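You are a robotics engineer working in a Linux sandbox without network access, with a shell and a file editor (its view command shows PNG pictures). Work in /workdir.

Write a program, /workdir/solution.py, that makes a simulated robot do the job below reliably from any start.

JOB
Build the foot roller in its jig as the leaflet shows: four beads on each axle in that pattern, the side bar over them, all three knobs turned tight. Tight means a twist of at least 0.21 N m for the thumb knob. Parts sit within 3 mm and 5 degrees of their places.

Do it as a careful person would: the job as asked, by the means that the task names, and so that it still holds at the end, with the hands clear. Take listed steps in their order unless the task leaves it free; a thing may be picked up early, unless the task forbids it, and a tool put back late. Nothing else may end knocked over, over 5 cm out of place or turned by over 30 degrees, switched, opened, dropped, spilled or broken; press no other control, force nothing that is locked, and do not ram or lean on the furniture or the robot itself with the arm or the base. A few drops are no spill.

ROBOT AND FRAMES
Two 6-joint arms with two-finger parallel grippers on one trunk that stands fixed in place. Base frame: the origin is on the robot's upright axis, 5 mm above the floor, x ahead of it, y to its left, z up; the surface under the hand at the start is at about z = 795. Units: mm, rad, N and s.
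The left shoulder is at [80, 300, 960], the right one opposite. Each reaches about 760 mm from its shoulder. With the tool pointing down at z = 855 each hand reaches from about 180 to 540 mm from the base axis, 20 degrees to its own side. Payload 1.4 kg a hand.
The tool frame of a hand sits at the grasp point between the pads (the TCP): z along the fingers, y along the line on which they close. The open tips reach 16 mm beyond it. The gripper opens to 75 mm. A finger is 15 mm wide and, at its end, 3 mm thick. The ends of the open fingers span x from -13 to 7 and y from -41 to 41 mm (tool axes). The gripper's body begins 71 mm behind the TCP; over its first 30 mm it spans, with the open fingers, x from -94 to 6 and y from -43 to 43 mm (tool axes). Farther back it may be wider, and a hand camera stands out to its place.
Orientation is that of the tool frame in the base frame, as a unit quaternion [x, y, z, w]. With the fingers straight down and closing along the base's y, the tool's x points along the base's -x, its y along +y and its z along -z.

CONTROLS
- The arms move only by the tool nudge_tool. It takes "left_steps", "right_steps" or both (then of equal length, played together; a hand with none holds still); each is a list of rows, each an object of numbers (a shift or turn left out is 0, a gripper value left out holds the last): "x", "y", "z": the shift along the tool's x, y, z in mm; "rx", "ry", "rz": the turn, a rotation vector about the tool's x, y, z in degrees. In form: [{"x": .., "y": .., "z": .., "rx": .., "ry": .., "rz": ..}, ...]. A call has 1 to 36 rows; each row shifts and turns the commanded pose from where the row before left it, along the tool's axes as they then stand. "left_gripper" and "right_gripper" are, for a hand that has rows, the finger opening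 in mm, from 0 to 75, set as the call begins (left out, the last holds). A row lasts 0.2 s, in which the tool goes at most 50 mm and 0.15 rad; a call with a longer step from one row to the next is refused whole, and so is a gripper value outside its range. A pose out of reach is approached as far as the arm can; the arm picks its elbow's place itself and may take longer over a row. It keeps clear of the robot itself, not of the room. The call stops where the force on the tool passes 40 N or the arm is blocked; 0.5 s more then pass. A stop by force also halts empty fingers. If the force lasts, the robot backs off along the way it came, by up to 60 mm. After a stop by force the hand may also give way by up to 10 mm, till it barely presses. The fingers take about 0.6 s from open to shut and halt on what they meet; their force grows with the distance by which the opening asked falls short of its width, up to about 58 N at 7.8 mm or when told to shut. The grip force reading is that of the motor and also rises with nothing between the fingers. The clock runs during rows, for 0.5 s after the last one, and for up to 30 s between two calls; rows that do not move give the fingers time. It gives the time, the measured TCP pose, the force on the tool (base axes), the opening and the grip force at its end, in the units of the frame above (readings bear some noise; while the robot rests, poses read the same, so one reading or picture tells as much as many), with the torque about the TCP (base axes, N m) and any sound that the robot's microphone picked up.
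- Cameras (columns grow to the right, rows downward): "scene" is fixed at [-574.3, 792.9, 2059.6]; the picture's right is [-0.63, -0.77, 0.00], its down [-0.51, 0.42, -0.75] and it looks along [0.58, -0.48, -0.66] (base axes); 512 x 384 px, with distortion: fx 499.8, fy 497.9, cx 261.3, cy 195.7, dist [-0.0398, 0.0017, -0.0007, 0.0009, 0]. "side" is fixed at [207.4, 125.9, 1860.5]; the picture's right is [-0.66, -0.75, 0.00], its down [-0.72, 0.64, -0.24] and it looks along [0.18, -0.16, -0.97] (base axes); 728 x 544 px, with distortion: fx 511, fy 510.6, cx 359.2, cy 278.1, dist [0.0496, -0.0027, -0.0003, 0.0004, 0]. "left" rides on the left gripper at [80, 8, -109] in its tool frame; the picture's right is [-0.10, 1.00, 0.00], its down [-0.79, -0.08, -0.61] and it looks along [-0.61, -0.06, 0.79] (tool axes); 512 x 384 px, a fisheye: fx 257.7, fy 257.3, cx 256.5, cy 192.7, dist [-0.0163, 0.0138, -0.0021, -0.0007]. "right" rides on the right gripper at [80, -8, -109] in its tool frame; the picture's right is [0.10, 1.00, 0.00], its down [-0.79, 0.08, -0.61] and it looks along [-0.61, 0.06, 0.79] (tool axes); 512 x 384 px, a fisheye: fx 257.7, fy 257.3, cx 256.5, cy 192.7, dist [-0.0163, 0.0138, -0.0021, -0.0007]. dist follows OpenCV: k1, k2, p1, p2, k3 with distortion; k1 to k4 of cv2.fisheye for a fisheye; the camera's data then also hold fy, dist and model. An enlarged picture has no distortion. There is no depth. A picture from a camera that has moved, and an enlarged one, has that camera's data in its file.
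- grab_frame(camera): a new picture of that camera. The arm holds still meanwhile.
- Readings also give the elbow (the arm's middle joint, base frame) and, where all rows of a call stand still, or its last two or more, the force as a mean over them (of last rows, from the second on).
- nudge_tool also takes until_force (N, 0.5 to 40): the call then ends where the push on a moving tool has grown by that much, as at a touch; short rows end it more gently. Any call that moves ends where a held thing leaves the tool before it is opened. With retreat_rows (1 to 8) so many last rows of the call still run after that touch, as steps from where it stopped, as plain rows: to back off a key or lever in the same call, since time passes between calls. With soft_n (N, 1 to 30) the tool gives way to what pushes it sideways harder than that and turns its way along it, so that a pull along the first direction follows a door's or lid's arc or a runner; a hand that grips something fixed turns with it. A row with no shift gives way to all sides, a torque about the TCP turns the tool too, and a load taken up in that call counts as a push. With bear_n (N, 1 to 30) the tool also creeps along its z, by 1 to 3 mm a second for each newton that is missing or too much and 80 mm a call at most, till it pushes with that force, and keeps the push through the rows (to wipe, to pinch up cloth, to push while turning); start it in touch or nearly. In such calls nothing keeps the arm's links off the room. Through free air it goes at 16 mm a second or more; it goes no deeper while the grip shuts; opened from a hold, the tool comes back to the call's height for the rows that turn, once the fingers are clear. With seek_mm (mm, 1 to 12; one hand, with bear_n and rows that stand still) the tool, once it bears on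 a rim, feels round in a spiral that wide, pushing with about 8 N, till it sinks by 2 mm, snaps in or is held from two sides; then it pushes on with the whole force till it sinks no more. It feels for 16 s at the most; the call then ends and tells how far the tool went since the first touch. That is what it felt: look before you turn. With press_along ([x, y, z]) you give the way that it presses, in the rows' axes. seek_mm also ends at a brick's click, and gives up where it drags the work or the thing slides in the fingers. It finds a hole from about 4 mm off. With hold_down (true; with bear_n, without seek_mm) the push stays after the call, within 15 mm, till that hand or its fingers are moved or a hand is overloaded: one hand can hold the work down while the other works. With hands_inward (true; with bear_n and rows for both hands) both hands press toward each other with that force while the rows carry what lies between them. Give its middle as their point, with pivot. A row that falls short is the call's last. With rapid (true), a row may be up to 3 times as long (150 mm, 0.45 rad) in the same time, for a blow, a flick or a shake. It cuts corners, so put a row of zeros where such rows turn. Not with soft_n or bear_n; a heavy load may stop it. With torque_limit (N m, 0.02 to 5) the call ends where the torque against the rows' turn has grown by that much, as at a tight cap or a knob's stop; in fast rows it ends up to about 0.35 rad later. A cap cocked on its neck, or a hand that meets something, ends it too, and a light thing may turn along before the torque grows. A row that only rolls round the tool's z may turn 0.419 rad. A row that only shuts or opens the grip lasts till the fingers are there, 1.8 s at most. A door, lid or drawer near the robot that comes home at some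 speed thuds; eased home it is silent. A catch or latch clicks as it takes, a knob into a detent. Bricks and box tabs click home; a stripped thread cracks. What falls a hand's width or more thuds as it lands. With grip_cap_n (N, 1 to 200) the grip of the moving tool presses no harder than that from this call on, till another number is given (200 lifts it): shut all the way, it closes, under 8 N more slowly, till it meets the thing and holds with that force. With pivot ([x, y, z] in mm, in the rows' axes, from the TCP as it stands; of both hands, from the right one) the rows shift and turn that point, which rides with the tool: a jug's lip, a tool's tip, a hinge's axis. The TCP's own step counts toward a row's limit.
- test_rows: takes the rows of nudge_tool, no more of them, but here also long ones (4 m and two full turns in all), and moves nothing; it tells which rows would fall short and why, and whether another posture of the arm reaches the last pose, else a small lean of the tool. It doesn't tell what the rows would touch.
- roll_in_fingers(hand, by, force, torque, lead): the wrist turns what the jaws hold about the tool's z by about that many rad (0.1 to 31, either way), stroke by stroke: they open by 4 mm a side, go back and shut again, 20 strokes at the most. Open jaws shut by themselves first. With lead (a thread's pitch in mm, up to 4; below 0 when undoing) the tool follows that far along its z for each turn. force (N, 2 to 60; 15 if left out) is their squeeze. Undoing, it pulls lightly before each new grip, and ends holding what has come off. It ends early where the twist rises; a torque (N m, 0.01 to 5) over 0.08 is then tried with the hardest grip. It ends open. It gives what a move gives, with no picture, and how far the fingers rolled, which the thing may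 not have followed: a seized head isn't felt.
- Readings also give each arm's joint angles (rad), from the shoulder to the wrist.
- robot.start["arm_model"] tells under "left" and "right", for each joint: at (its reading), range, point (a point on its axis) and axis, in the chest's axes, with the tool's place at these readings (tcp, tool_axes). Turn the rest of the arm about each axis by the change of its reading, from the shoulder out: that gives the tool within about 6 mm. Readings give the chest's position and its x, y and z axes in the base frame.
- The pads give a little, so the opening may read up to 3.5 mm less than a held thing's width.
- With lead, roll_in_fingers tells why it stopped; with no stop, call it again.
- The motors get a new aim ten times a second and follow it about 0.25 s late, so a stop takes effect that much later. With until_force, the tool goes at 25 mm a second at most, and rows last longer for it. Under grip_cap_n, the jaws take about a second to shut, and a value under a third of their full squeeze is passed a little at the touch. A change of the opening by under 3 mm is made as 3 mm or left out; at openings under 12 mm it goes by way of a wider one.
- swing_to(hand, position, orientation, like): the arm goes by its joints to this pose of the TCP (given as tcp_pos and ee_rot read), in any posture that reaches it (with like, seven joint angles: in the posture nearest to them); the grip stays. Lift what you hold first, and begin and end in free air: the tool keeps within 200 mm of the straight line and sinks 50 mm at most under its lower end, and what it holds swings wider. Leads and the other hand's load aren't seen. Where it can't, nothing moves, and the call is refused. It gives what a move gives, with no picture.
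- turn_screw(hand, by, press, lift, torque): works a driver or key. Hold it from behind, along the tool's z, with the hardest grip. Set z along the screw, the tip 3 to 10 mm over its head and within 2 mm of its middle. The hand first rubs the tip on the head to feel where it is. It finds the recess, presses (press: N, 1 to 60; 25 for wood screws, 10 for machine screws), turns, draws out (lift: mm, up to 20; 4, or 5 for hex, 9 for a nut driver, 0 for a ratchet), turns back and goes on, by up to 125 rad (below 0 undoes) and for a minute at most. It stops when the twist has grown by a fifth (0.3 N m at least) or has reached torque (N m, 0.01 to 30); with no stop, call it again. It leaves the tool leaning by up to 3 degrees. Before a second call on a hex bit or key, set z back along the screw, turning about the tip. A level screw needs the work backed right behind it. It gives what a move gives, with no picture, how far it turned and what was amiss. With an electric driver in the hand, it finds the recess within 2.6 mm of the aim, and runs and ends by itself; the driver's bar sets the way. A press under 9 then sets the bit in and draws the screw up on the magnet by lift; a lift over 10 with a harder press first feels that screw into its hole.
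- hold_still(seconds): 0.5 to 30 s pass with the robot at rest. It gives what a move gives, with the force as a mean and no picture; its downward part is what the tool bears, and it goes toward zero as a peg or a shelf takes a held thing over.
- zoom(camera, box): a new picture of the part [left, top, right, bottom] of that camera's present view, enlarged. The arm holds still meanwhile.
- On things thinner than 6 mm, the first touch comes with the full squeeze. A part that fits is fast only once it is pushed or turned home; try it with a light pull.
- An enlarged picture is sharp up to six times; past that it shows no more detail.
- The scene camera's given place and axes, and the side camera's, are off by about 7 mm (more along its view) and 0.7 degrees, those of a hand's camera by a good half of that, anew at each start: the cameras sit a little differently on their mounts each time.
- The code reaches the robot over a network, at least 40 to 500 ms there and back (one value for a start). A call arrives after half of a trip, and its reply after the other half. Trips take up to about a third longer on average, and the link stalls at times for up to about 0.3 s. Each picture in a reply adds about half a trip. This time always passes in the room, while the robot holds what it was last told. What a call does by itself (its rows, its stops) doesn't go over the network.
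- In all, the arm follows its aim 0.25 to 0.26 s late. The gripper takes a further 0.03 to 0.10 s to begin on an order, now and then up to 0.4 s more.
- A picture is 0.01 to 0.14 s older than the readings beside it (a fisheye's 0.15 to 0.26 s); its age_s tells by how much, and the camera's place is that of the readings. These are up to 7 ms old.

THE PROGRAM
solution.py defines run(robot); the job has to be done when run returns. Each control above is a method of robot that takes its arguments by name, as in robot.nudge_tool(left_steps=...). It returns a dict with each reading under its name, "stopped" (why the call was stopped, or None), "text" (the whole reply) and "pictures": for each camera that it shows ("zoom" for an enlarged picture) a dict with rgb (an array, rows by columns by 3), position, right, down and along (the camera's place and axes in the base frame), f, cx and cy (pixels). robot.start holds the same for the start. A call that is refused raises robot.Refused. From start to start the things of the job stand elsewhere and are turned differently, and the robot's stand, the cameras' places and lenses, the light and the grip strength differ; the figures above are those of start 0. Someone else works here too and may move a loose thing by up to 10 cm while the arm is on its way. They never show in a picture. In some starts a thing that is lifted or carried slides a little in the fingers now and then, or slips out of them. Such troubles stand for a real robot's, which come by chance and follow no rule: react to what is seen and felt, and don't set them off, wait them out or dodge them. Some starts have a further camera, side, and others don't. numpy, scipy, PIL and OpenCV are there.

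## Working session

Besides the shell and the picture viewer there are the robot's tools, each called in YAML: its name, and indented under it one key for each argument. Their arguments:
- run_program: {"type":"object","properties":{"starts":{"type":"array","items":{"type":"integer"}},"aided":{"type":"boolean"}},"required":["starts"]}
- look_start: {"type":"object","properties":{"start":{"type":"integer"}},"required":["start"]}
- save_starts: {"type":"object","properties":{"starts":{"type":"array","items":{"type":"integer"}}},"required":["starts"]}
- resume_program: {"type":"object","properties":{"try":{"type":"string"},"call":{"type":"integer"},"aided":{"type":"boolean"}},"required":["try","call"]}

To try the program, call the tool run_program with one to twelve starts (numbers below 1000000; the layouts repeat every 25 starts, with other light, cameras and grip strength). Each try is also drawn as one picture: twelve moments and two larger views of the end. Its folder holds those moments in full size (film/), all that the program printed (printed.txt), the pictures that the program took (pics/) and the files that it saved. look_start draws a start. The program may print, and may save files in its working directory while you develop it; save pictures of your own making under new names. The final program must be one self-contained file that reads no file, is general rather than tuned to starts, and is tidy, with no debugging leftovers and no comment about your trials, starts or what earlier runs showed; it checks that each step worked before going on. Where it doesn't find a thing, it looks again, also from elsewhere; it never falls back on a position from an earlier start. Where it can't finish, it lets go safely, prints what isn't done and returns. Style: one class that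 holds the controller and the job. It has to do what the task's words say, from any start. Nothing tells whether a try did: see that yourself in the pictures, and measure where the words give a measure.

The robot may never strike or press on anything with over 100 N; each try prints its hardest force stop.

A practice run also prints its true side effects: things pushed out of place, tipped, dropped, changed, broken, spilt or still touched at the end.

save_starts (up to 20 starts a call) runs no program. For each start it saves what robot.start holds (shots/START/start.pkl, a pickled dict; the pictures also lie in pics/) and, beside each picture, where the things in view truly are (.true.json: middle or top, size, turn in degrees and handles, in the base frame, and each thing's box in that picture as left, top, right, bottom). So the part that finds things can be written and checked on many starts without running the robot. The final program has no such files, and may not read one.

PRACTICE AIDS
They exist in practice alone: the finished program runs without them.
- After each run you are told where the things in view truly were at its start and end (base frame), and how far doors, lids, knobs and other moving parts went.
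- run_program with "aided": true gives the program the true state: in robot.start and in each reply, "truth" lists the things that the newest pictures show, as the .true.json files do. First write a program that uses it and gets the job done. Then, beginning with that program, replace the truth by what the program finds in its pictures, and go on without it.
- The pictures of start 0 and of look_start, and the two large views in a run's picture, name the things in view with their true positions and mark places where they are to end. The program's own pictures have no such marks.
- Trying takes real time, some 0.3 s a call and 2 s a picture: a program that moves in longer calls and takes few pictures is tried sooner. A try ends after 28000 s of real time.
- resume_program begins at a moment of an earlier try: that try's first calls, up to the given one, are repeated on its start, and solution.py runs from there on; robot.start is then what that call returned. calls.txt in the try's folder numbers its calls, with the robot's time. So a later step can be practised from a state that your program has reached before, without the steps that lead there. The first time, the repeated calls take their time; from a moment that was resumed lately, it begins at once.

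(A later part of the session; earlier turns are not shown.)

```bash
cd /workdir && wc -l src/*.py && cat src/a_geom.py src/b_shapes.py
```

```text
  393 src/a_geom.py
  128 src/b_shapes.py
  125 src/c_sight.py
  202 src/d_find.py
  204 src/e_plan.py
  496 src/f_job.py
 1548 total
"""Builds the foot roller in its jig: twelve beads, the side bar and three thumb knobs.

Lengths are in mm and angles in rad; poses are 4 x 4 matrices. Once the arms are calibrated,
heights count from the table top.
"""
from itertools import product
from types import SimpleNamespace as Record

import cv2
import numpy as np
from scipy import ndimage, sparse
from scipy.linalg import block_diag
from scipy.optimize import minimize
from scipy.spatial.transform import Rotation

DEG = np.pi / 180
EX, EY, EZ = np.eye(3)


# ---------------------------------------------------------------- poses

def norm(v):
    return np.sqrt(np.sum(np.square(v), axis=-1))


def unit(v):
    return v / (norm(v)[..., None] + 1e-12)


def wrap(angle, period=2 * np.pi):
    return (angle + period / 2) % period - period / 2


def bearing(v):
    return np.arctan2(v[1], v[0])


def angle_between(a, b):
    return np.arccos(np.clip(unit(a) @ unit(b), -1, 1))


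def rot(vector):
    return cv2.Rodrigues(np.asarray(vector, float))[0]


def rotvec(matrix):
    return Rotation.from_matrix(matrix).as_rotvec()


def skew(v):
    return np.cross(np.eye(3), np.asarray(v)[..., None, :])


def rigid(turn=None, shift=(0, 0, 0)):
    pose = np.eye(4)
    if turn is not None:
        pose[:3, :3] = turn
    pose[:3, 3] = shift
    return pose


def inv(pose):
    return rigid(pose[:3, :3].T, -pose[:3, 3] @ pose[:3, :3])


def apply(pose, points):
    return np.asarray(points, float) @ pose[:3, :3].T + pose[:3, 3]


def shifted(pose, shift):
    return rigid(pose[:3, :3], pose[:3, 3] + shift)


def stepped(pose, step):
    """The pose turned about its own origin by step[:3] and shifted by step[3:], in base axes."""
    return rigid(rot(step[:3]) @ pose[:3, :3], pose[:3, 3] + step[3:])


def difference(pose, origin):
    """The step that leads from origin to pose."""
    return np.r_[rotvec(pose[:3, :3] @ origin[:3, :3].T), pose[:3, 3] - origin[:3, 3]]


def tool_turn(heading, lean):
    """Tool axes for fingers that lean out of the downward vertical toward a heading."""
    return rot(EZ * heading) @ rot(-EY * lean) @ np.diag([-1.0, 1.0, -1.0])


# ---------------------------------------------------------------- arms

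LINK_WEIGHTS = np.array([13.7, 9.8, 4.4, 9.8])
JOINT_STIFFNESS = np.array([80, 80, 80, 10, 10, 10]) * 1000.0
# Expected size of an arm's faults. Rows: joint offsets, gear ratios, sag per N m, backlash,
# the camera's seat (turn, shift), and the tilt of the shoulder's seat with the shift of the readings.
FAULT_SPREAD = np.array([[0.02, 0.02, 0.02, 0.05, 0.05, 0.05],
                         [0.003] * 6,
                         [1e-6, 0.002, 0.002, 0.008, 0.008, 1e-6],
                         [0.003, 0.002, 0.001, 0.001, 0.003, 0.003],
                         [0.006, 0.006, 0.006, 4, 4, 4],
                         [0.002, 0.002, 0.002, 25, 25, 25]])
# The most that a joint makes up for the shift of the readings, which tells as the arm straightens.
SHIFT_LIMIT = 0.145


def make_arm(start, name):
    """Link lengths, joint ranges and the camera's seat, out of the robot's own description."""
    model = start["arm_model"][name]
    points, ranges = np.array(model["point"]), np.array(model["range"])
    forearm, yaw_axis = points[4] - points[3], np.array(model["axis"][5])
    wrist = points[5] + yaw_axis * (yaw_axis @ (points[4] - points[5]))
    arm = Record(
        name=name, side=np.sign(points[0][1]),
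        base=np.r_[points[0][:2], points[1][2]] + np.round(start["chest position"], -1),
        lengths=(norm((points[1] - points[0])[:2]), norm(points[3] - points[1]), norm(forearm),
                 norm(wrist - points[4])),
        bend=model["at"][1] + model["at"][3] - np.arctan2(norm(forearm[:2]), forearm[2]),
        tip=np.array(model["tool_axes"]) @ (model["tcp"] - wrist),
        limits=np.array([[-2.5, 2.5], ranges[1], ranges[3], ranges[4], ranges[5] - np.pi / 2, ranges[6]]),
        faults=np.zeros((6, 6)), level=np.eye(4), slack=np.zeros(6), command=read_pose(start, name),
        gap=start[name + "_finger_gap"], load=None)
    arm.mount = inv(arm.command) @ camera_pose(start["pictures"][name])
    arm.joints = arm.aim = arm.home = solve_joints(arm, arm.command)
    arm.signs = np.sign(np.sum(np.delete(model["axis"], 2, axis=0) * chain(arm, arm.joints)[2], axis=1))
    return arm


def read_pose(reply, name):
    return rigid(Rotation.from_quat(reply[name + "_ee_rot"]).as_matrix(), reply[name + "_tcp_pos"])


def chain(arm, q):
    """The tool's pose, and a point and the direction of each joint's axis."""
    reach, upper, fore, link = arm.lengths
    yaw = rot(EZ * q[0])
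    shoulder = arm.base + reach * yaw[:, 0]
    elbow = shoulder + upper * (yaw @ rot(EY * q[1]))[:, 2]
    knuckle = elbow + fore * (yaw @ rot(EY * (q[1] + q[2] - arm.bend)))[:, 2]
    pitch = yaw @ rot(EY * (q[1] + q[2] + q[3]))
    wrist = knuckle + link * pitch[:, 2]
    turn = pitch @ rot(EX * q[4]) @ rot(EZ * q[5])
    return (rigid(turn, wrist + turn @ arm.tip),
            np.array([arm.base, shoulder, elbow, knuckle, wrist, wrist]),
            np.array([EZ, yaw[:, 1], yaw[:, 1], yaw[:, 1], pitch[:, 0], turn[:, 2]]))


def joint_effects(arm, q, point):
    """How each joint turns the tool and shifts a point that rides with it."""
    _, points, axes = chain(arm, q)
    return np.c_[axes, np.cross(axes, point - points)].T


def read_joints(arm, reply):
    """The joint angles that agree best with both the joint readings and the pose reading."""
    q = arm.signs * (np.delete(reply[arm.name + "_joint angles"], 2) - [0, 0, 0, 0, np.pi / 2, 0])
    pose, weight = chain(arm, q)[0], np.array([0.6] * 3 + [0.005] * 3)
    rows = weight[:, None] * joint_effects(arm, q, pose[:3, 3])
    miss = weight * difference(read_pose(reply, arm.name), pose)
    return q + np.linalg.solve(rows.T @ rows + np.eye(6), rows.T @ miss)


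def solve_joints(arm, pose):
    """The joint angles for a tool pose; those of the straight arm if it is too far away."""
    reach, upper, fore, link = arm.lengths
    wrist = apply(pose, -arm.tip) - arm.base
    yaw = bearing(wrist)
    turn = rot(-EZ * yaw) @ pose[:3, :3]
    swing = -np.arcsin(np.clip(turn[1, 2], -1, 1))
    pitch = np.arctan2(turn[0, 2], turn[2, 2]) % (2 * np.pi)
    roll = bearing((rot(-EX * swing) @ rot(-EY * pitch) @ turn)[:, 0])
    out, up = norm(wrist[:2]) - reach - link * np.sin(pitch), wrist[2] - link * np.cos(pitch)
    elbow = np.arccos(np.clip((out ** 2 + up ** 2 - upper ** 2 - fore ** 2) / (2 * upper * fore), -1, 0.999))
    shoulder = np.arctan2(out, up) - np.arctan2(fore * np.sin(elbow), upper + fore * np.cos(elbow))
    return np.array([yaw, shoulder, elbow + arm.bend, pitch - shoulder - elbow - arm.bend, swing, roll])


def joint_room(arm, q):
    """How far each joint is from the ends of its range, and the elbow from being too straight."""
    return np.r_[q - arm.limits[:, 0], arm.limits[:, 1] - q, (q[2] - arm.bend - 0.2) / 2]


def fault_terms(arm, q, slack):
    """What each joint's offset, gear ratio, sag and backlash are multiplied by in this posture."""
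    pose, points, axes = chain(arm, q)
    centres = np.vstack([(points[1:4] + points[2:5]) / 2, points[4] + 70 * pose[:3, 2]])
    load = np.zeros(6)
    for j in range(1, 5):
        moment = LINK_WEIGHTS[j - 1:] @ (centres[j - 1:] - points[j]) / 1000
        load[j] = moment[0] * axes[j][1] - moment[1] * axes[j][0]
    return np.array([np.ones(6), q, load, -slack])


def friction(arm, q):
    """How far each joint trails its aim: the part that stays, and the part that opposes its motion."""
    load = abs(fault_terms(arm, q, arm.slack)[2])
    return (([0, -2, -15, -2, 0, 0] + q * [0, 0, 8, 4, 1, 0]) / 1000,
            ([5, 6, 3, 7, 11, 9.6] + load * [0, 1.7, 2, 9, 5, 0]) / 1000)


def aim_for(arm, q, way, press=0.0):
    """The aim that brings the joints to q, as each moves its way (-1 to 1) and the tool presses down."""
    stays, opposes = friction(arm, q)
    tool = chain(arm, q)[0]
    torque = -press * joint_effects(arm, q, tool[:3, 3])[5]
    if arm.load:
        torque += arm.load.shape.weight * joint_effects(arm, q, (tool @ arm.load.pose)[:3, 3])[5]
    return q + stays + opposes * way + torque / JOINT_STIFFNESS


def true_joints(arm, q, slack):
    shift = np.linalg.solve(joint_effects(arm, q, arm.base), np.r_[0, 0, 0, arm.faults[5, 3:]])
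    return q + np.sum(arm.faults[:4] * fault_terms(arm, q, slack), axis=0) + shift / max(abs(shift).max() / SHIFT_LIMIT, 1)


def shoulder_seat(arm):
    return arm.level @ rigid(rot(arm.faults[5, :3]), arm.base) @ rigid(shift=-arm.base)


def true_pose(arm, q, slack):
    """Where the tool really is when the motors read q."""
    return shoulder_seat(arm) @ chain(arm, true_joints(arm, q, slack))[0]


def tool_pose(arm):
    return true_pose(arm, arm.joints, arm.slack)


def motor_joints(arm, pose, slack=np.zeros(6), rounds=5):
    """What the motors have to read for the tool really to be at a pose."""
    q = goal = solve_joints(arm, inv(shoulder_seat(arm)) @ pose)
    for _ in range(rounds):
        q = q + goal - true_joints(arm, q, slack)
    return q


def posture_for(arm, pose, margin=0.03):
    """Roughly the same, or None if the joints would not be that far inside their ranges."""
    if joint_room(arm, motor_joints(arm, pose, rounds=0) - arm.faults[0]).min() < margin:
        return None
    q = motor_joints(arm, pose, rounds=2)
    return q if joint_room(arm, q).min() > margin else None


def camera_seat(arm):
    return stepped(arm.mount, arm.faults[4])


# ---------------------------------------------------------------- cameras

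def camera_pose(picture):
    u, _, vt = np.linalg.svd(np.column_stack([picture["right"], picture["down"], picture["along"]]))
    return rigid(u @ vt, picture["position"])


def make_view(picture, arm):
    """A hand camera's picture together with the pose that the arm's model gives it."""
    return Record(rgb=picture["rgb"], hand=arm.name, joints=arm.joints, slack=arm.slack, gap=arm.gap,
                  pose=tool_pose(arm) @ camera_seat(arm),
                  focal=np.array([picture["f"], picture.get("fy", picture["f"])]),
                  centre=np.array([picture["cx"], picture["cy"]]) - 0.5,
                  fisheye=np.r_[picture["dist"][::-1], 1] if picture.get("model") == "fisheye" else None)


def project(view, points):
    local = (np.asarray(points, float) - view.pose[:3, 3]) @ view.pose[:3, :3]
    if view.fisheye is None:
        scale = 1 / np.maximum(local[..., 2], 1e-3)
    else:
        radius = norm(local[..., :2]) + 1e-9
        angle = np.arctan2(radius, local[..., 2])
        scale = angle * np.polyval(view.fisheye, np.minimum(angle, 1.5) ** 2) / radius
    return local[..., :2] * scale[..., None] * view.focal + view.centre


def sight_lines(view, pixels):
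    """Unit vectors through pixels, in the camera's axes."""
    flat = (np.asarray(pixels, float) - view.centre) / view.focal
    if view.fisheye is None:
        return unit(np.concatenate([flat, np.ones_like(flat[..., :1])], axis=-1))
    angle = radius = norm(flat)[..., None] + 1e-9
    for _ in range(6):
        angle = radius / np.polyval(view.fisheye, angle ** 2)
    return np.concatenate([flat * np.sin(angle) / radius, np.cos(angle)], axis=-1)


# ---------------------------------------------------------------- calibration

def track_features(views):
    """Spots seen in three or more views: each sighting's view, spot and line of sight."""
    sift = cv2.SIFT_create(contrastThreshold=0.015, enable_precise_upscale=True)
    lines, marks = [], []
    for view in views:
        grey = cv2.cvtColor(view.rgb, cv2.COLOR_RGB2GRAY)
        keys, words = sift.detectAndCompute(grey, cv2.erode(view.open, np.ones((11, 11))))
        small = np.array([key.size < 14 for key in keys])
        lines.append(sight_lines(view, np.array([key.pt for key in keys])[small]))
        marks.append(np.sqrt(words[small] / words[small].sum(axis=1, keepdims=True)))
    first = np.r_[0, np.cumsum([len(line) for line in lines])]
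    links = []
    for i, j in zip(*np.triu_indices(len(views), 1)):
        alike = marks[i] @ marks[j].T
        best, likest, mutual = alike.argmax(axis=1), alike.max(axis=1), alike.max(axis=0)
        alike[np.arange(len(best)), best] = 0
        a = np.flatnonzero((1 - likest < 0.64 * (1 - alike.max(axis=1))) & (mutual[best] == likest))
        if len(a) < 18:
            continue
        here, there = lines[i][a], lines[j][best[a]]
        _, agree = cv2.findEssentialMat(here[:, :2] / here[:, 2:], there[:, :2] / there[:, 2:], np.eye(3),
                                        cv2.USAC_ACCURATE, 0.999, 0.005)
        if agree is not None and agree.sum() >= 16:
            links.append(np.c_[first[i] + a, first[j] + best[a]][agree.ravel() > 0])
    links = np.concatenate(links)
    graph = sparse.coo_matrix((np.ones(len(links)), links.T), (first[-1], first[-1]))
    spot = sparse.csgraph.connected_components(graph, directed=False)[1]
    keep = np.bincount(spot)[spot] >= 3
    return (np.repeat(np.arange(len(views)), np.diff(first))[keep],
            np.unique(spot[keep], return_inverse=True)[1], np.concatenate(lines)[keep])


def fault_effects(arm, view):
    """The camera pose that the model gives for a view, and how each fault would move it."""
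    nudges = np.diag(FAULT_SPREAD.ravel() / 100)
    trials = [Record(**vars(arm) | dict(faults=arm.faults + nudge.reshape(6, 6))) for nudge in nudges]
    camera, *moved = (true_pose(each, view.joints, view.slack) @ camera_seat(each) for each in [arm] + trials)
    return camera, np.transpose([difference(pose, camera) for pose in moved]) / nudges.diagonal()


def fault_prior(arm):
    """The inverse covariance of the faults: each is small, and in the home posture they nearly cancel at the TCP."""
    by_joint = joint_effects(arm, arm.home, chain(arm, arm.home)[0][:3, 3])[3:]
    rows = np.hstack([by_joint * term for term in fault_terms(arm, arm.home, np.zeros(6))] + [np.eye(3, 12, 9)]) / 4
    return np.diag(FAULT_SPREAD.ravel() ** -2) + rows.T @ rows


def calibrate(arms, views):
    """Bundle adjustment of the arms' faults and the views' poses; gives the well-placed spots."""
    seen_in, spot, lines = track_features(views)
    n, count = len(views), spot.max() + 1
    scatter, prior = np.array([0.002] * 3 + [0.6] * 3), block_diag(*map(fault_prior, arms))

    def gathered(shape, index, values):
        total = np.zeros(shape + values.shape[1:])
        np.add.at(total, index, values)
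        return total

    for k, tolerance in enumerate(np.repeat([0.06, 0.03, 0.015, 0.008, 0.004, 0.002], 3)):
        poses = np.array([view.pose for view in views])[seen_in]
        eyes, rays = poses[:, :3, 3], np.einsum("nij,nj->ni", poses[:, :3, :3], lines)
        if k in (0, 2, 4, 7):
            across = np.eye(3) - 0.9999 * rays[:, :, None] * rays[:, None, :]
            spots = np.linalg.solve(gathered((count,), spot, across),
                                    gathered((count,), spot, across @ (eyes + 500 * rays)[..., None]))[..., 0]
        distance, toward = norm(spots[spot] - eyes), unit(spots[spot] - eyes)
        miss = norm(toward - rays)
        weight = (2 * (distance > 80) / np.hypot(tolerance, miss))[:, None, None]
        error = weight * (toward - rays)[..., None]
        by_spot = weight * (np.eye(3) - toward[:, :, None] * toward[:, None, :]) / distance[:, None, None]
        by_view = np.concatenate([weight * skew(rays), -by_spot], axis=2).transpose(0, 2, 1)
        spread = np.linalg.inv(gathered((count,), spot, by_spot @ by_spot) + 1e-5 * np.eye(3))
        pull = gathered((count,), spot, by_spot @ error)
        mixed = gathered((count, n), (spot, seen_in), by_view @ by_spot).reshape(count, 6 * n, 3)
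        reduced = mixed @ spread
        matrix = block_diag(block_diag(*gathered((n,), seen_in, by_view @ by_view.transpose(0, 2, 1)))
                            - np.tensordot(reduced, mixed, ([0, 2], [0, 2])), prior)
        slope = np.r_[gathered((n,), seen_in, by_view @ error).ravel() - (reduced @ pull).sum(axis=0)[:, 0],
                      prior @ np.ravel([arm.faults for arm in arms])]
        for i, view in enumerate(views):
            a = [arm.name for arm in arms].index(view.hand)
            modelled, effects = fault_effects(arms[a], view)
            columns = np.r_[6 * i + np.arange(6), 6 * n + 36 * a + np.arange(36)]
            rows = np.c_[np.eye(6), -effects] / scatter[:, None]
            matrix[np.ix_(columns, columns)] += rows.T @ rows
            slope[columns] += rows.T @ (difference(view.pose, modelled) / scatter)
        step = -np.linalg.solve(matrix, slope)
        spots -= (spread @ (pull + (step[:6 * n] @ mixed)[..., None]))[..., 0]
        for view, change in zip(views, step.reshape(-1, 6)):
            view.pose = stepped(view.pose, change)
        for arm, change in zip(arms, step[6 * n:].reshape(-1, 6, 6)):
            arm.faults = arm.faults + change
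    sure = (np.bincount(spot, miss < 0.004) >= 3) & (np.trace(spread, axis1=1, axis2=2) < 9)
    return spots[sure], np.median(miss)


def table_frame(spots, height):
    """The transform that puts the plane of the table's spots, near that height, at z = 0."""
    spots = spots[abs(spots[:, 2] - height) < 45]
    terms = np.c_[spots[:, :2], np.ones(len(spots))]
    trios = np.random.default_rng(0).integers(len(spots), size=(600, 3))
    planes = (np.linalg.pinv(terms[trios]) @ spots[trios, 2:])[..., 0]
    plane = max(planes[norm(planes[:, :2]) < 0.04], key=lambda p: np.sum(abs(terms @ p - spots[:, 2]) < 1.5))
    for _ in range(8):
        weight = 1 / (1 + ((terms @ plane - spots[:, 2]) / 2) ** 2)
        plane = np.linalg.lstsq(terms * weight[:, None], spots[:, 2] * weight)[0]
    return rigid(rot([-plane[1], plane[0], 0])) @ rigid(shift=-plane[2] * EZ)


# ---------------------------------------------------------------- shapes

def swept(profile, creases=(), core=(0, 0), at=(0, 0, 0), sides=40, grain=3):
    """Edge pieces of a (radius, height) profile that runs from the top down, round a rectangular core.

    Each row holds a piece's middle, its direction, the normals of its two faces and whether it is a crease.
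    """
    rings, sharp = [profile[0]], [False]
    for i, (a, b) in enumerate(zip(profile, profile[1:]), 1):
        pieces = int(abs(a[1] - b[1]) // grain) + 1
        rings += list(np.linspace(a, b, pieces + 1)[1:])
        sharp += [False] * (pieces - 1) + [i in creases]
    angles = (np.arange(sides + 1) + 0.5) * 2 * np.pi / sides
    outward = np.c_[np.cos(angles), np.sin(angles), 0 * angles]
    path = np.c_[np.sign(outward) * [*core, 0] + at, outward]
    path = np.vstack([np.linspace(a, b, int(norm(a - b) // 5) + 1, endpoint=False) for a, b in zip(path, path[1:])])
    corners = np.array([path[:, :3] + max(r, 0.01) * path[:, 3:] + h * EZ for r, h in rings])
    around, down = np.roll(corners, -1, axis=1) - corners, np.diff(corners, axis=0)
    faces = unit(np.cross(down, around[1:] + around[:-1]))
    marks = np.array(sharp)[:, None, None] + 0 * corners[..., :1]
    level = np.dstack([(corners + around / 2)[1:-1], unit(around[1:-1]), faces[:-1], faces[1:], marks[1:-1]])
    upright = np.dstack([corners[:-1] + down / 2, -unit(down), np.roll(faces, 1, axis=1), faces, 0 * marks[1:]])
    edges = np.vstack([level.reshape(-1, 13), upright.reshape(-1, 13)])
    convex = np.sum(np.cross(edges[:, 6:9], edges[:, 9:12]) * edges[:, 3:6], axis=1) > 0.02
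    return edges[convex | (edges[:, 12] > 0)]


def mirrored(profile):
    return profile + [(r, -h) for r, h in profile[::-1]]


def make_shape(name, edges, blocks, **more):
    """Blocks are rounded slabs that fill the shape: x, y, bottom, top, radius and half the core's sides.

    A part also has the width and the height (waist) at which it is gripped, how much higher that may be
    (leeway), the grip's force, its weight, how far its foot is under its middle, the radius of a close look
    at it (span), the turns that leave it looking the same and how well it has to be lined up (turn, shift).
    """
    skin = [swept([(0, top), (r / 2, top), (r, top), (r, low), (0, low)], (1,), core, (x, y, 0), 16)[:, :3]
            for x, y, low, top, r, *core in blocks]
    return Record(name=name, edges=np.random.default_rng(0).permutation(np.vstack(edges)),
                  blocks=np.array(blocks, float), skin=np.unique(np.vstack(skin).round(), axis=0), **more)


def make_bead(name, shoulder, creases):
    profile = mirrored([(6.6, 9), (6.6, 12.2), (7.4, 13)] + shoulder)
    creases = [i for crease in creases for i in (crease, len(profile) - 1 - crease)]
    return make_shape(name, [swept(profile, creases)], [(0, 0, -13, 13, 17, 0, 0), (0, 0, -9, 9, 21, 0, 0)],
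                      width=42, waist=0, leeway=10.5, squeeze=30, weight=0.2, foot=13, span=40,
                      turns=SPINS + [FLIP @ spin for spin in SPINS], tolerance=[0.03, 0.03, 0.15, 0.9, 0.9, 2.5])


SPIN = 10 * DEG
SPINS = [rigid(rot(-EZ * SPIN * i)) for i in range(36)]
FLIP = rigid(rot(EY * np.pi))
AXLES = (-60, 0, 60)
SLAB_CORE = (83, 15.5)
SHOULDER, STUD_TOP = 106, 130
GROOVED = make_bead("grooved bead", [(17.7, 13), (20.8, 10.3)], (1, 3))
KNOBBLY = make_bead("knobbly bead", [(17.5, 13), (19.5, 11), (20.3, 8)], (1,))
SMOOTH = make_bead("smooth bead", [(16, 13), (18.5, 12.3), (20.3, 10.5), (21, 8)], (1,))
KNOB = make_shape("thumb knob",
                  [swept([(0, 11.5), (13.2, 11.5), (14.4, 10.3), (14.4, 1.2), (8.5, 1.2)]),
                   swept([(8.5, 1.2), (8.5, -11.2), (0, -11.2)], grain=0.7)],
                  [(0, 0, 1, 11.5, 14.5, 0, 0), (0, 0, -11.5, 2, 8.5, 0, 0)],
                  width=29, waist=6, leeway=7.5, squeeze=30, weight=0.1, foot=11.5, span=28,
                  turns=SPINS, tolerance=[0.03, 0.03, 0.15, 0.6, 0.6, 2])
BAR = make_shape("side bar",
                 [swept(mirrored([(0, 8), (12, 8)]), (1, 2), SLAB_CORE, sides=24)]
                 + [swept([(3.8, -8), (3.3, -7.5), (3.3, 7.5), (3.8, 8)], (1, 2), at=x * EX, sides=24) for x in AXLES],
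                 [(0, 0, -8, 8, 12, *SLAB_CORE)], width=55, waist=1, leeway=6.5, squeeze=55, weight=1.0, foot=8, span=110,
                 turns=SPINS[::18], tolerance=[0.02, 0.02, 0.009, 0.7, 0.7, 2])
STUD = [(0, STUD_TOP), (1.9, STUD_TOP), (2.8, STUD_TOP - 0.9), (2.8, SHOULDER)]
# The lower bar with its axles, and the jig: two brackets and, on the robot's side (y), two battens.
FRAME = make_shape("frame",
                   [swept(STUD, at=x * EX, sides=24, grain=0.7) for x in AXLES]
                   + [swept([(2.8, SHOULDER), (5, SHOULDER), (5.9, SHOULDER - 1), (5.9, 0)], at=x * EX, sides=24)
                      for x in AXLES] + [swept([(0, 0), (12, 0), (12, -1)], (1,), SLAB_CORE, sides=24)],
                   [(0, 0, -16, 0, 12, *SLAB_CORE)] + [(x, 0, 0, SHOULDER, 6, 0, 0) for x in AXLES]
                   + [(x, 0, SHOULDER, STUD_TOP, 3, 0, 0) for x in AXLES]
                   + [(x, 0, -16, -3, 1, 23, 38) for x in (-82, 82)] + [(x, 98, -16, -7, 1, 4, 31) for x in (-32, 32)])
BOARD = 8.0


def thing_distance(thing, points):
    """Roughly how far points lie outside a thing; negative inside."""
    x, y, z = apply(inv(thing.pose), points).T
    return np.min([np.maximum(np.hypot(np.maximum(abs(x - a) - long, 0), np.maximum(abs(y - b) - wide, 0)) - r,
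                              np.maximum(low - z, z - top))
                   for a, b, low, top, r, long, wide in thing.shape.blocks], axis=0).T


def on_board(frame, points):
    """How far inside the edge of the jig's base board points lie."""
    return np.min([300, 135] - abs(apply(inv(frame.pose), points)[..., :2] - [0, 61]), axis=-1)


def finger_distance(points, gap):
    """Roughly how far points, in tool axes, lie outside the fingers."""
    x, y, z = points.T
    beyond = abs(y) - gap / 2
    thickness = np.interp(z, [-50, -20, 0, 14], [25, 10, 5, 3])
    slope = np.interp(x, [-94, -75, -55, -37, -5], [-56, -50, -38, -20, 15])
    return np.max([-beyond, beyond - thickness, x - 6, -94 - x, 0.75 * (z - slope), -66 - z], axis=0).T


# Boxes (least and greatest corner, tool axes) round the palm, the wrist, the camera's stalk and the camera.
HAND_BOXES = np.array([[[-95, -48, -92], [6, 48, -64]], [[-94, -34, -205], [-12, 34, -92]],
                       [[-12, -13, -127], [70, 13, -116]], [[66, -19, -136], [95, 19, -107]]])
HAND_SKIN = np.vstack([list(product(*np.linspace(*box, 4).T)) for box in HAND_BOXES]
                      + [list(product((-15, 6), (-30, 0, 30), (-40, -13, 14)))])
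# Points that fence off an arm's pedestal and the beam under it, counted from the pedestal's foot.
PEDESTAL = np.array([(80 * np.cos(a), 80 * np.sin(a), z) for a in np.arange(-1.6, 1.7, 0.2) for z in range(0, 200, 20)]
                    + list(product((60, 80, 100), range(-300, 300, 20), (20, 40, 60))))


def body_distance(points):
    """How far points, in tool axes, lie outside the rest of the hand."""
    return np.min([np.maximum(low - points, points - high).max(axis=-1) for low, high in HAND_BOXES], axis=0)


def hand_outline(gap):
    """The points of the hand that can come lowest, in tool axes."""
    tips = [(x, side * (gap / 2 + y), 14) for x in (-6, 6) for y in (0, 3) for side in (-1, 1)]
    return np.vstack([tips] + [list(product(*box.T)) for box in HAND_BOXES[:2]]
                     + [(80 + 15 * np.cos(a), y, -121 + 15 * np.sin(a)) for a in (0, np.pi / 2) for y in (-19, 19)])
```

```bash
cd /workdir && cat src/c_sight.py
```

```text
# ---------------------------------------------------------------- fitting shapes to pictures

# How far a view's pose is usually off (turn, shift) once the arm is calibrated.
VIEW_SPREAD = np.array([0.003, 0.003, 0.003, 1.5, 1.5, 1.5])


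def sample(image, pixels):
    flat = pixels.reshape(len(pixels), -1, 2).astype(np.float32)
    values = cv2.remap(image, flat, None, cv2.INTER_LINEAR, borderMode=cv2.BORDER_REPLICATE)
    return values.reshape(pixels.shape[:-1] + image.shape[2:])


def tones_of(rgb, blur):
    """Log brightness, and the log ratios of red to green and of green to blue."""
    logs = np.log(cv2.GaussianBlur(rgb.astype(np.float32), (0, 0), blur) + 20)
    return logs @ np.float32([[0.3, 1.5, 0], [0.5, -1.5, 1.5], [0.2, 0, -1.5]])


def mask_hand(view, seat, margin):
    """Marks the part of a wide view that neither the lens's rim nor its own hand covers."""
    pixels = np.mgrid[1.5:view.rgb.shape[1]:4, 1.5:view.rgb.shape[0]:4].T
    rays = apply(seat, sight_lines(view, pixels)[:, :, None] * np.arange(70, 200, 4)[:, None])
    clear = np.minimum(finger_distance(rays, view.gap), body_distance(rays)).min(axis=2) > margin
    clear &= norm(pixels - view.centre) < 1.03 * view.focal[0]
    view.open = np.pad(np.kron(clear[1:-1, 1:-1], np.ones((4, 4))), 4).astype(np.uint8)


def mask_things(view, things):
    """Leaves out what a view shows of these things."""
    for thing in things:
        pixels = project(view, apply(thing.pose, thing.shape.skin))
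        cv2.fillConvexPoly(view.open, cv2.convexHull(np.clip(pixels, -9999, 9999).astype(np.int32)), 0)


def visible_edges(thing, view, others, most):
    """Points on the thing's outline and creases that the view shows, and their directions; in its own axes."""
    edges, eye = thing.shape.edges, apply(inv(thing.pose), view.pose[:3, 3])
    one, two = (np.sum((eye - edges[:, :3]) * edges[:, k:k + 3], axis=1) > 0 for k in (6, 9))
    edges = edges[(one != two) | (one & (edges[:, 12] > 0))]
    edges = edges[sample(view.open, project(view, apply(thing.pose, edges[:, :3]))) > 0][:most]
    points = apply(thing.pose, edges[:, :3])
    sight = (view.pose[:3, 3] - points)[:, None]
    rays = points[:, None] + unit(sight) * np.minimum(np.linspace(1.6, 11, 30) ** 2, norm(sight) - 25)[..., None]
    shown = thing_distance(thing, rays[:, :14]).min(axis=1) > -0.7
    for other in others:
        if other is not thing and norm(other.pose[:3, 3] - thing.pose[:3, 3]) < 200:
            shown &= thing_distance(other, rays).min(axis=1) > 0.7
    for tool, gap in view.hands:
        if norm(tool[:3, 3] - thing.pose[:3, 3]) < 220:
            local = apply(inv(tool), rays)
            shown &= np.minimum(finger_distance(local, gap), body_distance(local)).min(axis=1) > 1.2
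    return edges[shown, :3], edges[shown, 3:6]


def edge_profiles(view, pose, edges, reach):
    """Across each edge: its point and direction, the offsets tried, and how much each looks like that edge."""
    points, along = apply(pose, edges[0]), edges[1] @ pose[:3, :3].T
    sight = unit(points - view.pose[:3, 3])
    across = unit(np.cross(along, sight))
    pixels, aside, onward = project(view, np.array([points, points + across, points + np.cross(sight, across)]))
    step = max(1 / np.median(norm(aside - pixels)), reach / 9)
    count = max(int(reach / step), 2) + 2
    offsets = np.arange(-count, count + 1) * step
    grid = (pixels[:, None, None] + (aside - pixels)[:, None, None] * offsets[:, None, None]
            + (onward - pixels)[:, None, None] * step * np.array([-1, 0, 1])[:, None])
    tones = sample(view.tones, grid)
    change = norm((tones[:, 2:] - tones[:, :-2]).mean(axis=2))
    stray = norm(ndimage.uniform_filter1d(tones[:, :, 2] - tones[:, :, 0], 3, axis=1))[:, 1:-1]
    return points, across, offsets[1:-1], change, (change ** 2 - stray ** 2) / (change ** 2 + stray ** 2 + 0.002)


def edge_misses(view, pose, edges, reach):
    """For each edge point: itself, the way across, how far off the picture's edge is, the tolerance and the merit."""
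    points, across, offsets, change, likeness = edge_profiles(view, pose, edges, reach)
    before, here, after = change[:, :-2], change[:, 1:-1], change[:, 2:]
    merit = np.maximum(likeness[:, 1:-1], 0) * (here >= before) * (here > after)
    rank = merit * np.sqrt(here) * np.exp(-1.5 * (offsets[1:-1] / offsets[-1]) ** 2)
    best = np.arange(len(points)), rank.argmax(axis=1)
    fraction = 0.5 * (after - before)[best] / np.maximum((2 * here - before - after)[best], 1e-6)
    misses = offsets[best[1] + 1] + np.clip(fraction, -1, 1) * (offsets[1] - offsets[0])
    return points, across, misses, np.full(len(points), 0.3 * offsets[-1]), merit[best]


def fit(thing, views, spread, reaches=(5, 4, 3, 2, 1.5, 1, 0.7), others=(), axes=np.eye(3), most=300, anchors=()):
    """Moves a thing so that its edges fall on those in the views.

    Spread tells how far it may be off (turn, shift) in the given axes. Anchors are things whose places
    count as known, so that they show how far each view is off. The result's score, up to 1, tells how much
    of its outline the pictures bear out.
    """
    found = Record(shape=thing.shape, pose=thing.pose, score=0.0)
    scale = block_diag(axes, axes) / np.asarray(spread)
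    prior = block_diag(scale @ scale.T, *[np.diag(VIEW_SPREAD ** -2)] * (len(views) if anchors else 0))
    state, middle = np.zeros(len(prior)), rigid(shift=thing.pose[:3, 3])
    for k, reach in enumerate(reaches):
        if k % 2 == 0:
            outlines = [(i, each, visible_edges(each, view, [found, *others], most))
                        for i, view in enumerate(views) for each in (found, *anchors)]
        parts = []
        for i, each, edges in outlines:
            if len(edges[0]) < 5:
                continue
            columns = slice(6 * i + 6, 6 * i + 12)
            pose = stepped(middle, state[columns]) @ inv(middle) @ each.pose if anchors else each.pose
            points, across, *more = edge_misses(views[i], pose, edges, reach)
            rows = np.zeros((len(points), len(prior)))
            if anchors:
                rows[:, columns] = np.c_[np.cross(points - middle[:3, 3], across), across]
            if each is found:
                rows[:, :6] = np.c_[np.cross(points - pose[:3, 3], across), across]
            parts.append((rows, *more, np.full(len(points), each is found)))
        if not parts:
            return Record(shape=thing.shape, pose=thing.pose, score=0.0)
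        rows, misses, widths, merits, own = map(np.concatenate, zip(*parts))
        step = np.zeros(len(prior))
        for slack in (3, 1.5, 1):
            agreement = merits / (1 + ((misses - rows @ step) / (slack * widths)) ** 2)
            weighted = rows.T * 0.2 * agreement / widths ** 2
            step = np.linalg.solve(weighted @ rows + prior, weighted @ misses - prior @ state)
        found.pose, found.score = stepped(found.pose, step[:6]), agreement[own].sum() / (own.sum() + 10)
        state = np.r_[difference(found.pose, thing.pose), (state + step)[6:]]
        found.state = state
    return found
```

```bash
cd /workdir && cat src/d_find.py
```

```text
# ---------------------------------------------------------------- finding things

CELL = 2.0
GROUND = np.stack(np.meshgrid(np.arange(160, 800, CELL), np.arange(-640, 640, CELL), 0, indexing="ij"), -1)[:, :, 0]


def plan_view(view, height, image):
    """An image of a view spread out over the ground at a height, and how far each cell of it can be trusted."""
    coarse = cv2.resize(GROUND + np.multiply.outer(height, EZ), None, fx=0.25, fy=0.25)
    sight = view.pose[:3, 3] - coarse
    trust = np.maximum(unit(sight)[..., 2] - 0.4, 1e-4) ** 1.5 * 400 / norm(sight)
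    fine = cv2.resize(np.dstack([project(view, coarse), trust]).astype(np.float32), None, fx=4, fy=4)
    return sample(image, fine[..., :2]), fine[..., 2] * sample(view.open, fine[..., :2])


def plan(views, height):
    """The tones of a level plane, blended from all views; NaN where none shows it."""
    tones, trust = map(np.array, zip(*(plan_view(view, height, view.tones) for view in views)))
    return np.einsum("nijk,nij->ijk", tones, trust) / np.where(trust.any(axis=0), trust.sum(axis=0), np.nan)[..., None]


def dark_spots(views, height, radius):
    """How much darker than its surroundings a disc at that height is, over the ground."""
    total, weight = 0, 0.1
    disc = cv2.getStructuringElement(cv2.MORPH_ELLIPSE, (int(3 * radius / CELL) | 1,) * 2)
    for view in views:
        tones, trust = plan_view(view, height, view.tones)
        trust = cv2.erode(trust, np.ones((int(radius) | 1,) * 2))
        light = cv2.GaussianBlur(tones[..., 0], (0, 0), 0.3 * radius / CELL)
        total += trust * np.sqrt(np.clip(cv2.morphologyEx(light, cv2.MORPH_BLACKHAT, disc), 0, 0.5))
        weight += trust
    return cv2.GaussianBlur(total / weight, (0, 0), 0.3 * radius / CELL)


def unrest(views, floor):
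    """How much the views disagree about the floor's fine detail, as they do where something stands on it."""
    tones, trust = zip(*(plan_view(view, floor, view.tones) for view in views))
    detail = np.array([cv2.GaussianBlur(each, (0, 0), 0.8) - cv2.GaussianBlur(each, (0, 0), 4) for each in tones])
    trust = np.array([cv2.erode(each, np.ones((11, 11))) for each in trust])
    trust /= trust.sum(axis=0) + 0.05
    detail -= np.einsum("nijk,nij->ijk", detail, trust)
    return cv2.GaussianBlur(np.sum(trust * np.sqrt(norm(detail)), axis=0), (0, 0), 4)


def peaks(chart, count, apart):
    """The cells of the highest local maxima."""
    cells = np.argwhere((chart == ndimage.maximum_filter(chart, int(2 * apart / CELL))) & (chart > 0.05))
    return [tuple(cell) for cell in cells[np.argsort(-chart[tuple(cells.T)])[:count]]]


def best_views(views, point, count):
    """Near and steep views that show a point from different sides."""
    showing = [view for view in views if sample(view.open, project(view, point + 8 * np.eye(3))).all()]
    sights = np.reshape([view.pose[:3, 3] - point for view in showing], (-1, 3))
    costs, chosen = norm(sights) ** 2 / np.maximum(sights[:, 2], 20), []
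    for _ in showing[:count]:
        best = costs.argmin()
        chosen.append(showing[best])
        costs *= 1 + np.exp(-(norm(unit(sights) - unit(sights[best])) / 0.4) ** 2)
        costs[best] = np.inf
    return chosen


def best_fit(shape, poses, views, spread, reaches=(8, 6, 5, 4, 3, 2, 1.5, 1), **more):
    fits = [fit(Record(shape=shape, pose=pose), views, spread, reaches, **more) for pose in poses]
    return max(fits, key=lambda found: found.score)


def leanings(angles, count):
    """Turns that tip the vertical by each angle toward so many sides."""
    sides = [rot(EZ * 2 * np.pi * i / count)[:, 0] for i in range(count)]
    return [rot(side * angle * DEG) for angle in angles for side in (sides if angle % 180 else sides[:1])]


def tones_within(thing, views):
    ring = apply(thing.pose, [0.27 * thing.shape.width * turn[:, 2] + 4 * EZ for turn in leanings([90], 12)])
    tones = [np.median(sample(view.tones, project(view, ring)), axis=0) for view in views]
    return np.median(tones or [np.zeros(3)], axis=0)


def bead_kind(thing, views):
    _, redness, yellowness = tones_within(thing, views)
    return KNOBBLY if redness - yellowness > 0.8 else SMOOTH if redness > yellowness else GROOVED


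def distinct(things):
    """The best of things that share a place."""
    kept = []
    for thing in sorted(things, key=lambda t: -t.score):
        if all(thing_distance(other, thing.pose[:3, 3]) > 6 for other in kept):
            kept.append(thing)
    return kept


def find_bead(views, starts):
    near = best_views(views, starts[0][:3, 3], 6)
    bead = best_fit(GROOVED, starts, near[:4], [0.3] * 3 + [5] * 3)
    return best_fit(bead_kind(bead, near), [bead.pose], near, [0.3] * 3 + [4] * 3, (3, 2, 1.5, 1))


def find_knob(views, foot):
    starts = [rigid(turn, foot + (15 - 3 * abs(turn[2, 2])) * EZ) for turn in leanings([0, 65, 100, 180], 6)]
    near = best_views(views, starts[0][:3, 3], 6)
    upright, other = (best_fit(KNOB, poses, near, [0.5] * 3 + [6] * 3) for poses in (starts[:1], starts[1:]))
    return upright if upright.score > 0.95 * other.score else other


def find_small_parts(views, frame):
    """Beads by their dark bores, knobs by their dark heads, and then either wherever something else stands."""
    floor = BOARD * (on_board(frame, GROUND) > 0)
    allowed = np.minimum(on_board(frame, GROUND), on_board(frame, GROUND - 140 * EX)) > -200
    allowed &= np.sum([plan_view(view, 20, view.open)[0] for view in views], axis=0) > 2
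    heights = np.array([25, 30, 35])
    bores = np.array([dark_spots(views, height, 6.6) for height in heights])
    finds = []
    for cell in peaks(bores.max(axis=0) * allowed, 30, 12):
        bore = GROUND[cell] + heights[bores[(..., *cell)].argmax()] * EZ
        finds.append(find_bead(views, [rigid(turn, bore - 12 * turn[:, 2]) for turn in leanings([0, 23], 6)]))
    for cell in peaks(np.maximum(dark_spots(views, 12, 14), dark_spots(views, 23, 14)) * allowed, 14, 12):
        finds.append(find_knob(views, GROUND[cell] + floor[cell] * EZ))
    for cell in peaks(unrest(views, floor) * allowed, 40, 20):
        foot = GROUND[cell] + floor[cell] * EZ
        if all(thing_distance(find, foot + 13 * EZ) > 0 for find in finds if find.score > 0.45):
            starts = [rigid(turn, foot + (22 - 9 * turn[2, 2] ** 4) * EZ) for turn in leanings([0, 35, 75, 105], 7)]
            finds += [find_bead(views, starts), find_knob(views, foot)]
    return finds


def rod_chart(views):
    """How much each cell of the ground looks like the foot of an upright axle."""
    total, weight = 0, 2
    for view in views:
        pixels = np.mgrid[:view.rgb.shape[1], :view.rgb.shape[0]].T
        up = unit(project(view, apply(view.pose, sight_lines(view, pixels)) + 0.01 * EZ) - pixels)
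        along, across = (norm(sample(view.tones, pixels + way) - sample(view.tones, pixels - way)) ** 2
                         for way in (up, up[..., ::-1] * [1, -1]))
        upright = np.float32(np.maximum(across - 3 * along, 0) / (across + 0.004))
        edges, trust = zip(*(plan_view(view, height, upright) for height in range(40, 125, 12)))
        sight = (GROUND - view.pose[:3, 3]) * [1, 1, 0]
        trust = (np.min(trust, axis=0) > 0) * (abs(norm(sight) - 280) < 200)
        aside = 6 * unit(np.cross(EZ, sight))
        sides = [sample(np.mean(edges, axis=0), (GROUND - GROUND[0, 0] + way)[..., 1::-1] / CELL) for way in (aside, -aside)]
        total += trust * np.minimum(*sides)
        weight += trust
    return total / weight


def slab_places(views, marks, count):
    """Likely poses of a wooden slab, by its outline against the mat and by three marks in a row on it."""
    warmth = np.nan_to_num(plan(views, BOARD + 19)[..., 1:].sum(axis=2), nan=0.3)
    marks = cv2.dilate(marks, np.ones((3, 3)))
    patch = GROUND[:109, :109] - GROUND[54, 54]
    turns = [rot(EZ * yaw * DEG) for yaw in range(0, 180, 3)]
    charts = []
    for turn in turns:
        depth = thing_distance(Record(shape=BAR, pose=rigid(turn)), patch)
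        inside, outside = depth < 0, (depth > 0) & (depth < 12)
        row = [np.roll(marks, np.round(x * turn[:2, 0] / CELL).astype(int), (0, 1)) for x in AXLES]
        charts.append(0.3 * cv2.filter2D(warmth, -1, inside / inside.sum() - outside / outside.sum())
                      + (np.min(row, axis=0) + np.mean(row, axis=0)) / 2 - cv2.filter2D(marks, -1, inside / inside.sum()))
    best = np.argmax(charts, axis=0)
    return [rigid(turns[best[cell]], GROUND[cell]) for cell in peaks(np.max(charts, axis=0), count, 20)]


def find_frame(views):
    places = [place @ SPINS[18 * (place[0, 1] > 0)] for place in slab_places(views, rod_chart(views), 8)]
    frames = [best_fit(FRAME, [shifted(place, (BOARD + 16) * EZ)], best_views(views, place[:3, 3] + 80 * EZ, 8),
                       [0.01, 0.01, 0.1, 8, 8, 2]) for place in places]
    return max(frames, key=lambda frame: frame.score, default=None)


def find_bars(views):
    holes = np.maximum(dark_spots(views, BOARD + 16, 3.5), dark_spots(views, BOARD + 24, 3.5))
    starts = [rigid(shift=(x, 0, BOARD + z)) for x in (-7, 0, 7) for z in (8, 17)]
    return [best_fit(BAR, [place @ start for start in starts], best_views(views, place[:3, 3], 6),
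                     [0.1] * 3 + [6] * 3, most=150) for place in slab_places(views, holes, 4)]


def levelled(thing):
    """The thing set exactly upright if it nearly is."""
    axis = thing.pose[:3, 2]
    if axis[2] > np.cos(7 * DEG):
        thing.pose = stepped(thing.pose, np.r_[np.cross(axis, EZ), 0, 0, 0])
    return thing


def plausible(thing, views, frame):
    """Whether a find rests on something, apart from the frame, and has a part's colour."""
    lowest = apply(thing.pose, thing.shape.skin)[:, 2].min()
    near = best_views(views, thing.pose[:3, 3], 6)
    return (thing.score > 0.25 and -7 < lowest < 28 and thing_distance(frame, thing.pose[:3, 3]) > 5
            and len(near) > 1 and tones_within(thing, near)[1] > -0.1)


def find_clutter(spots, frame, things):
    """Points on and under whatever else stands on the table."""
    spots = spots[(spots[:, 2] > 18) & (spots[:, 2] < 125) & (on_board(frame, spots) < 0) & (spots[:, 0] > 250)]
    spots = spots[np.min([thing_distance(thing, spots) for thing in things + [frame]], axis=0) > 10]
    spots = spots[np.sum(norm(spots[:, None] - spots) < 25, axis=1) >= 3]
    return np.vstack([spots * [1, 1, part] for part in (1, 0.75, 0.5, 0.25)])
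```

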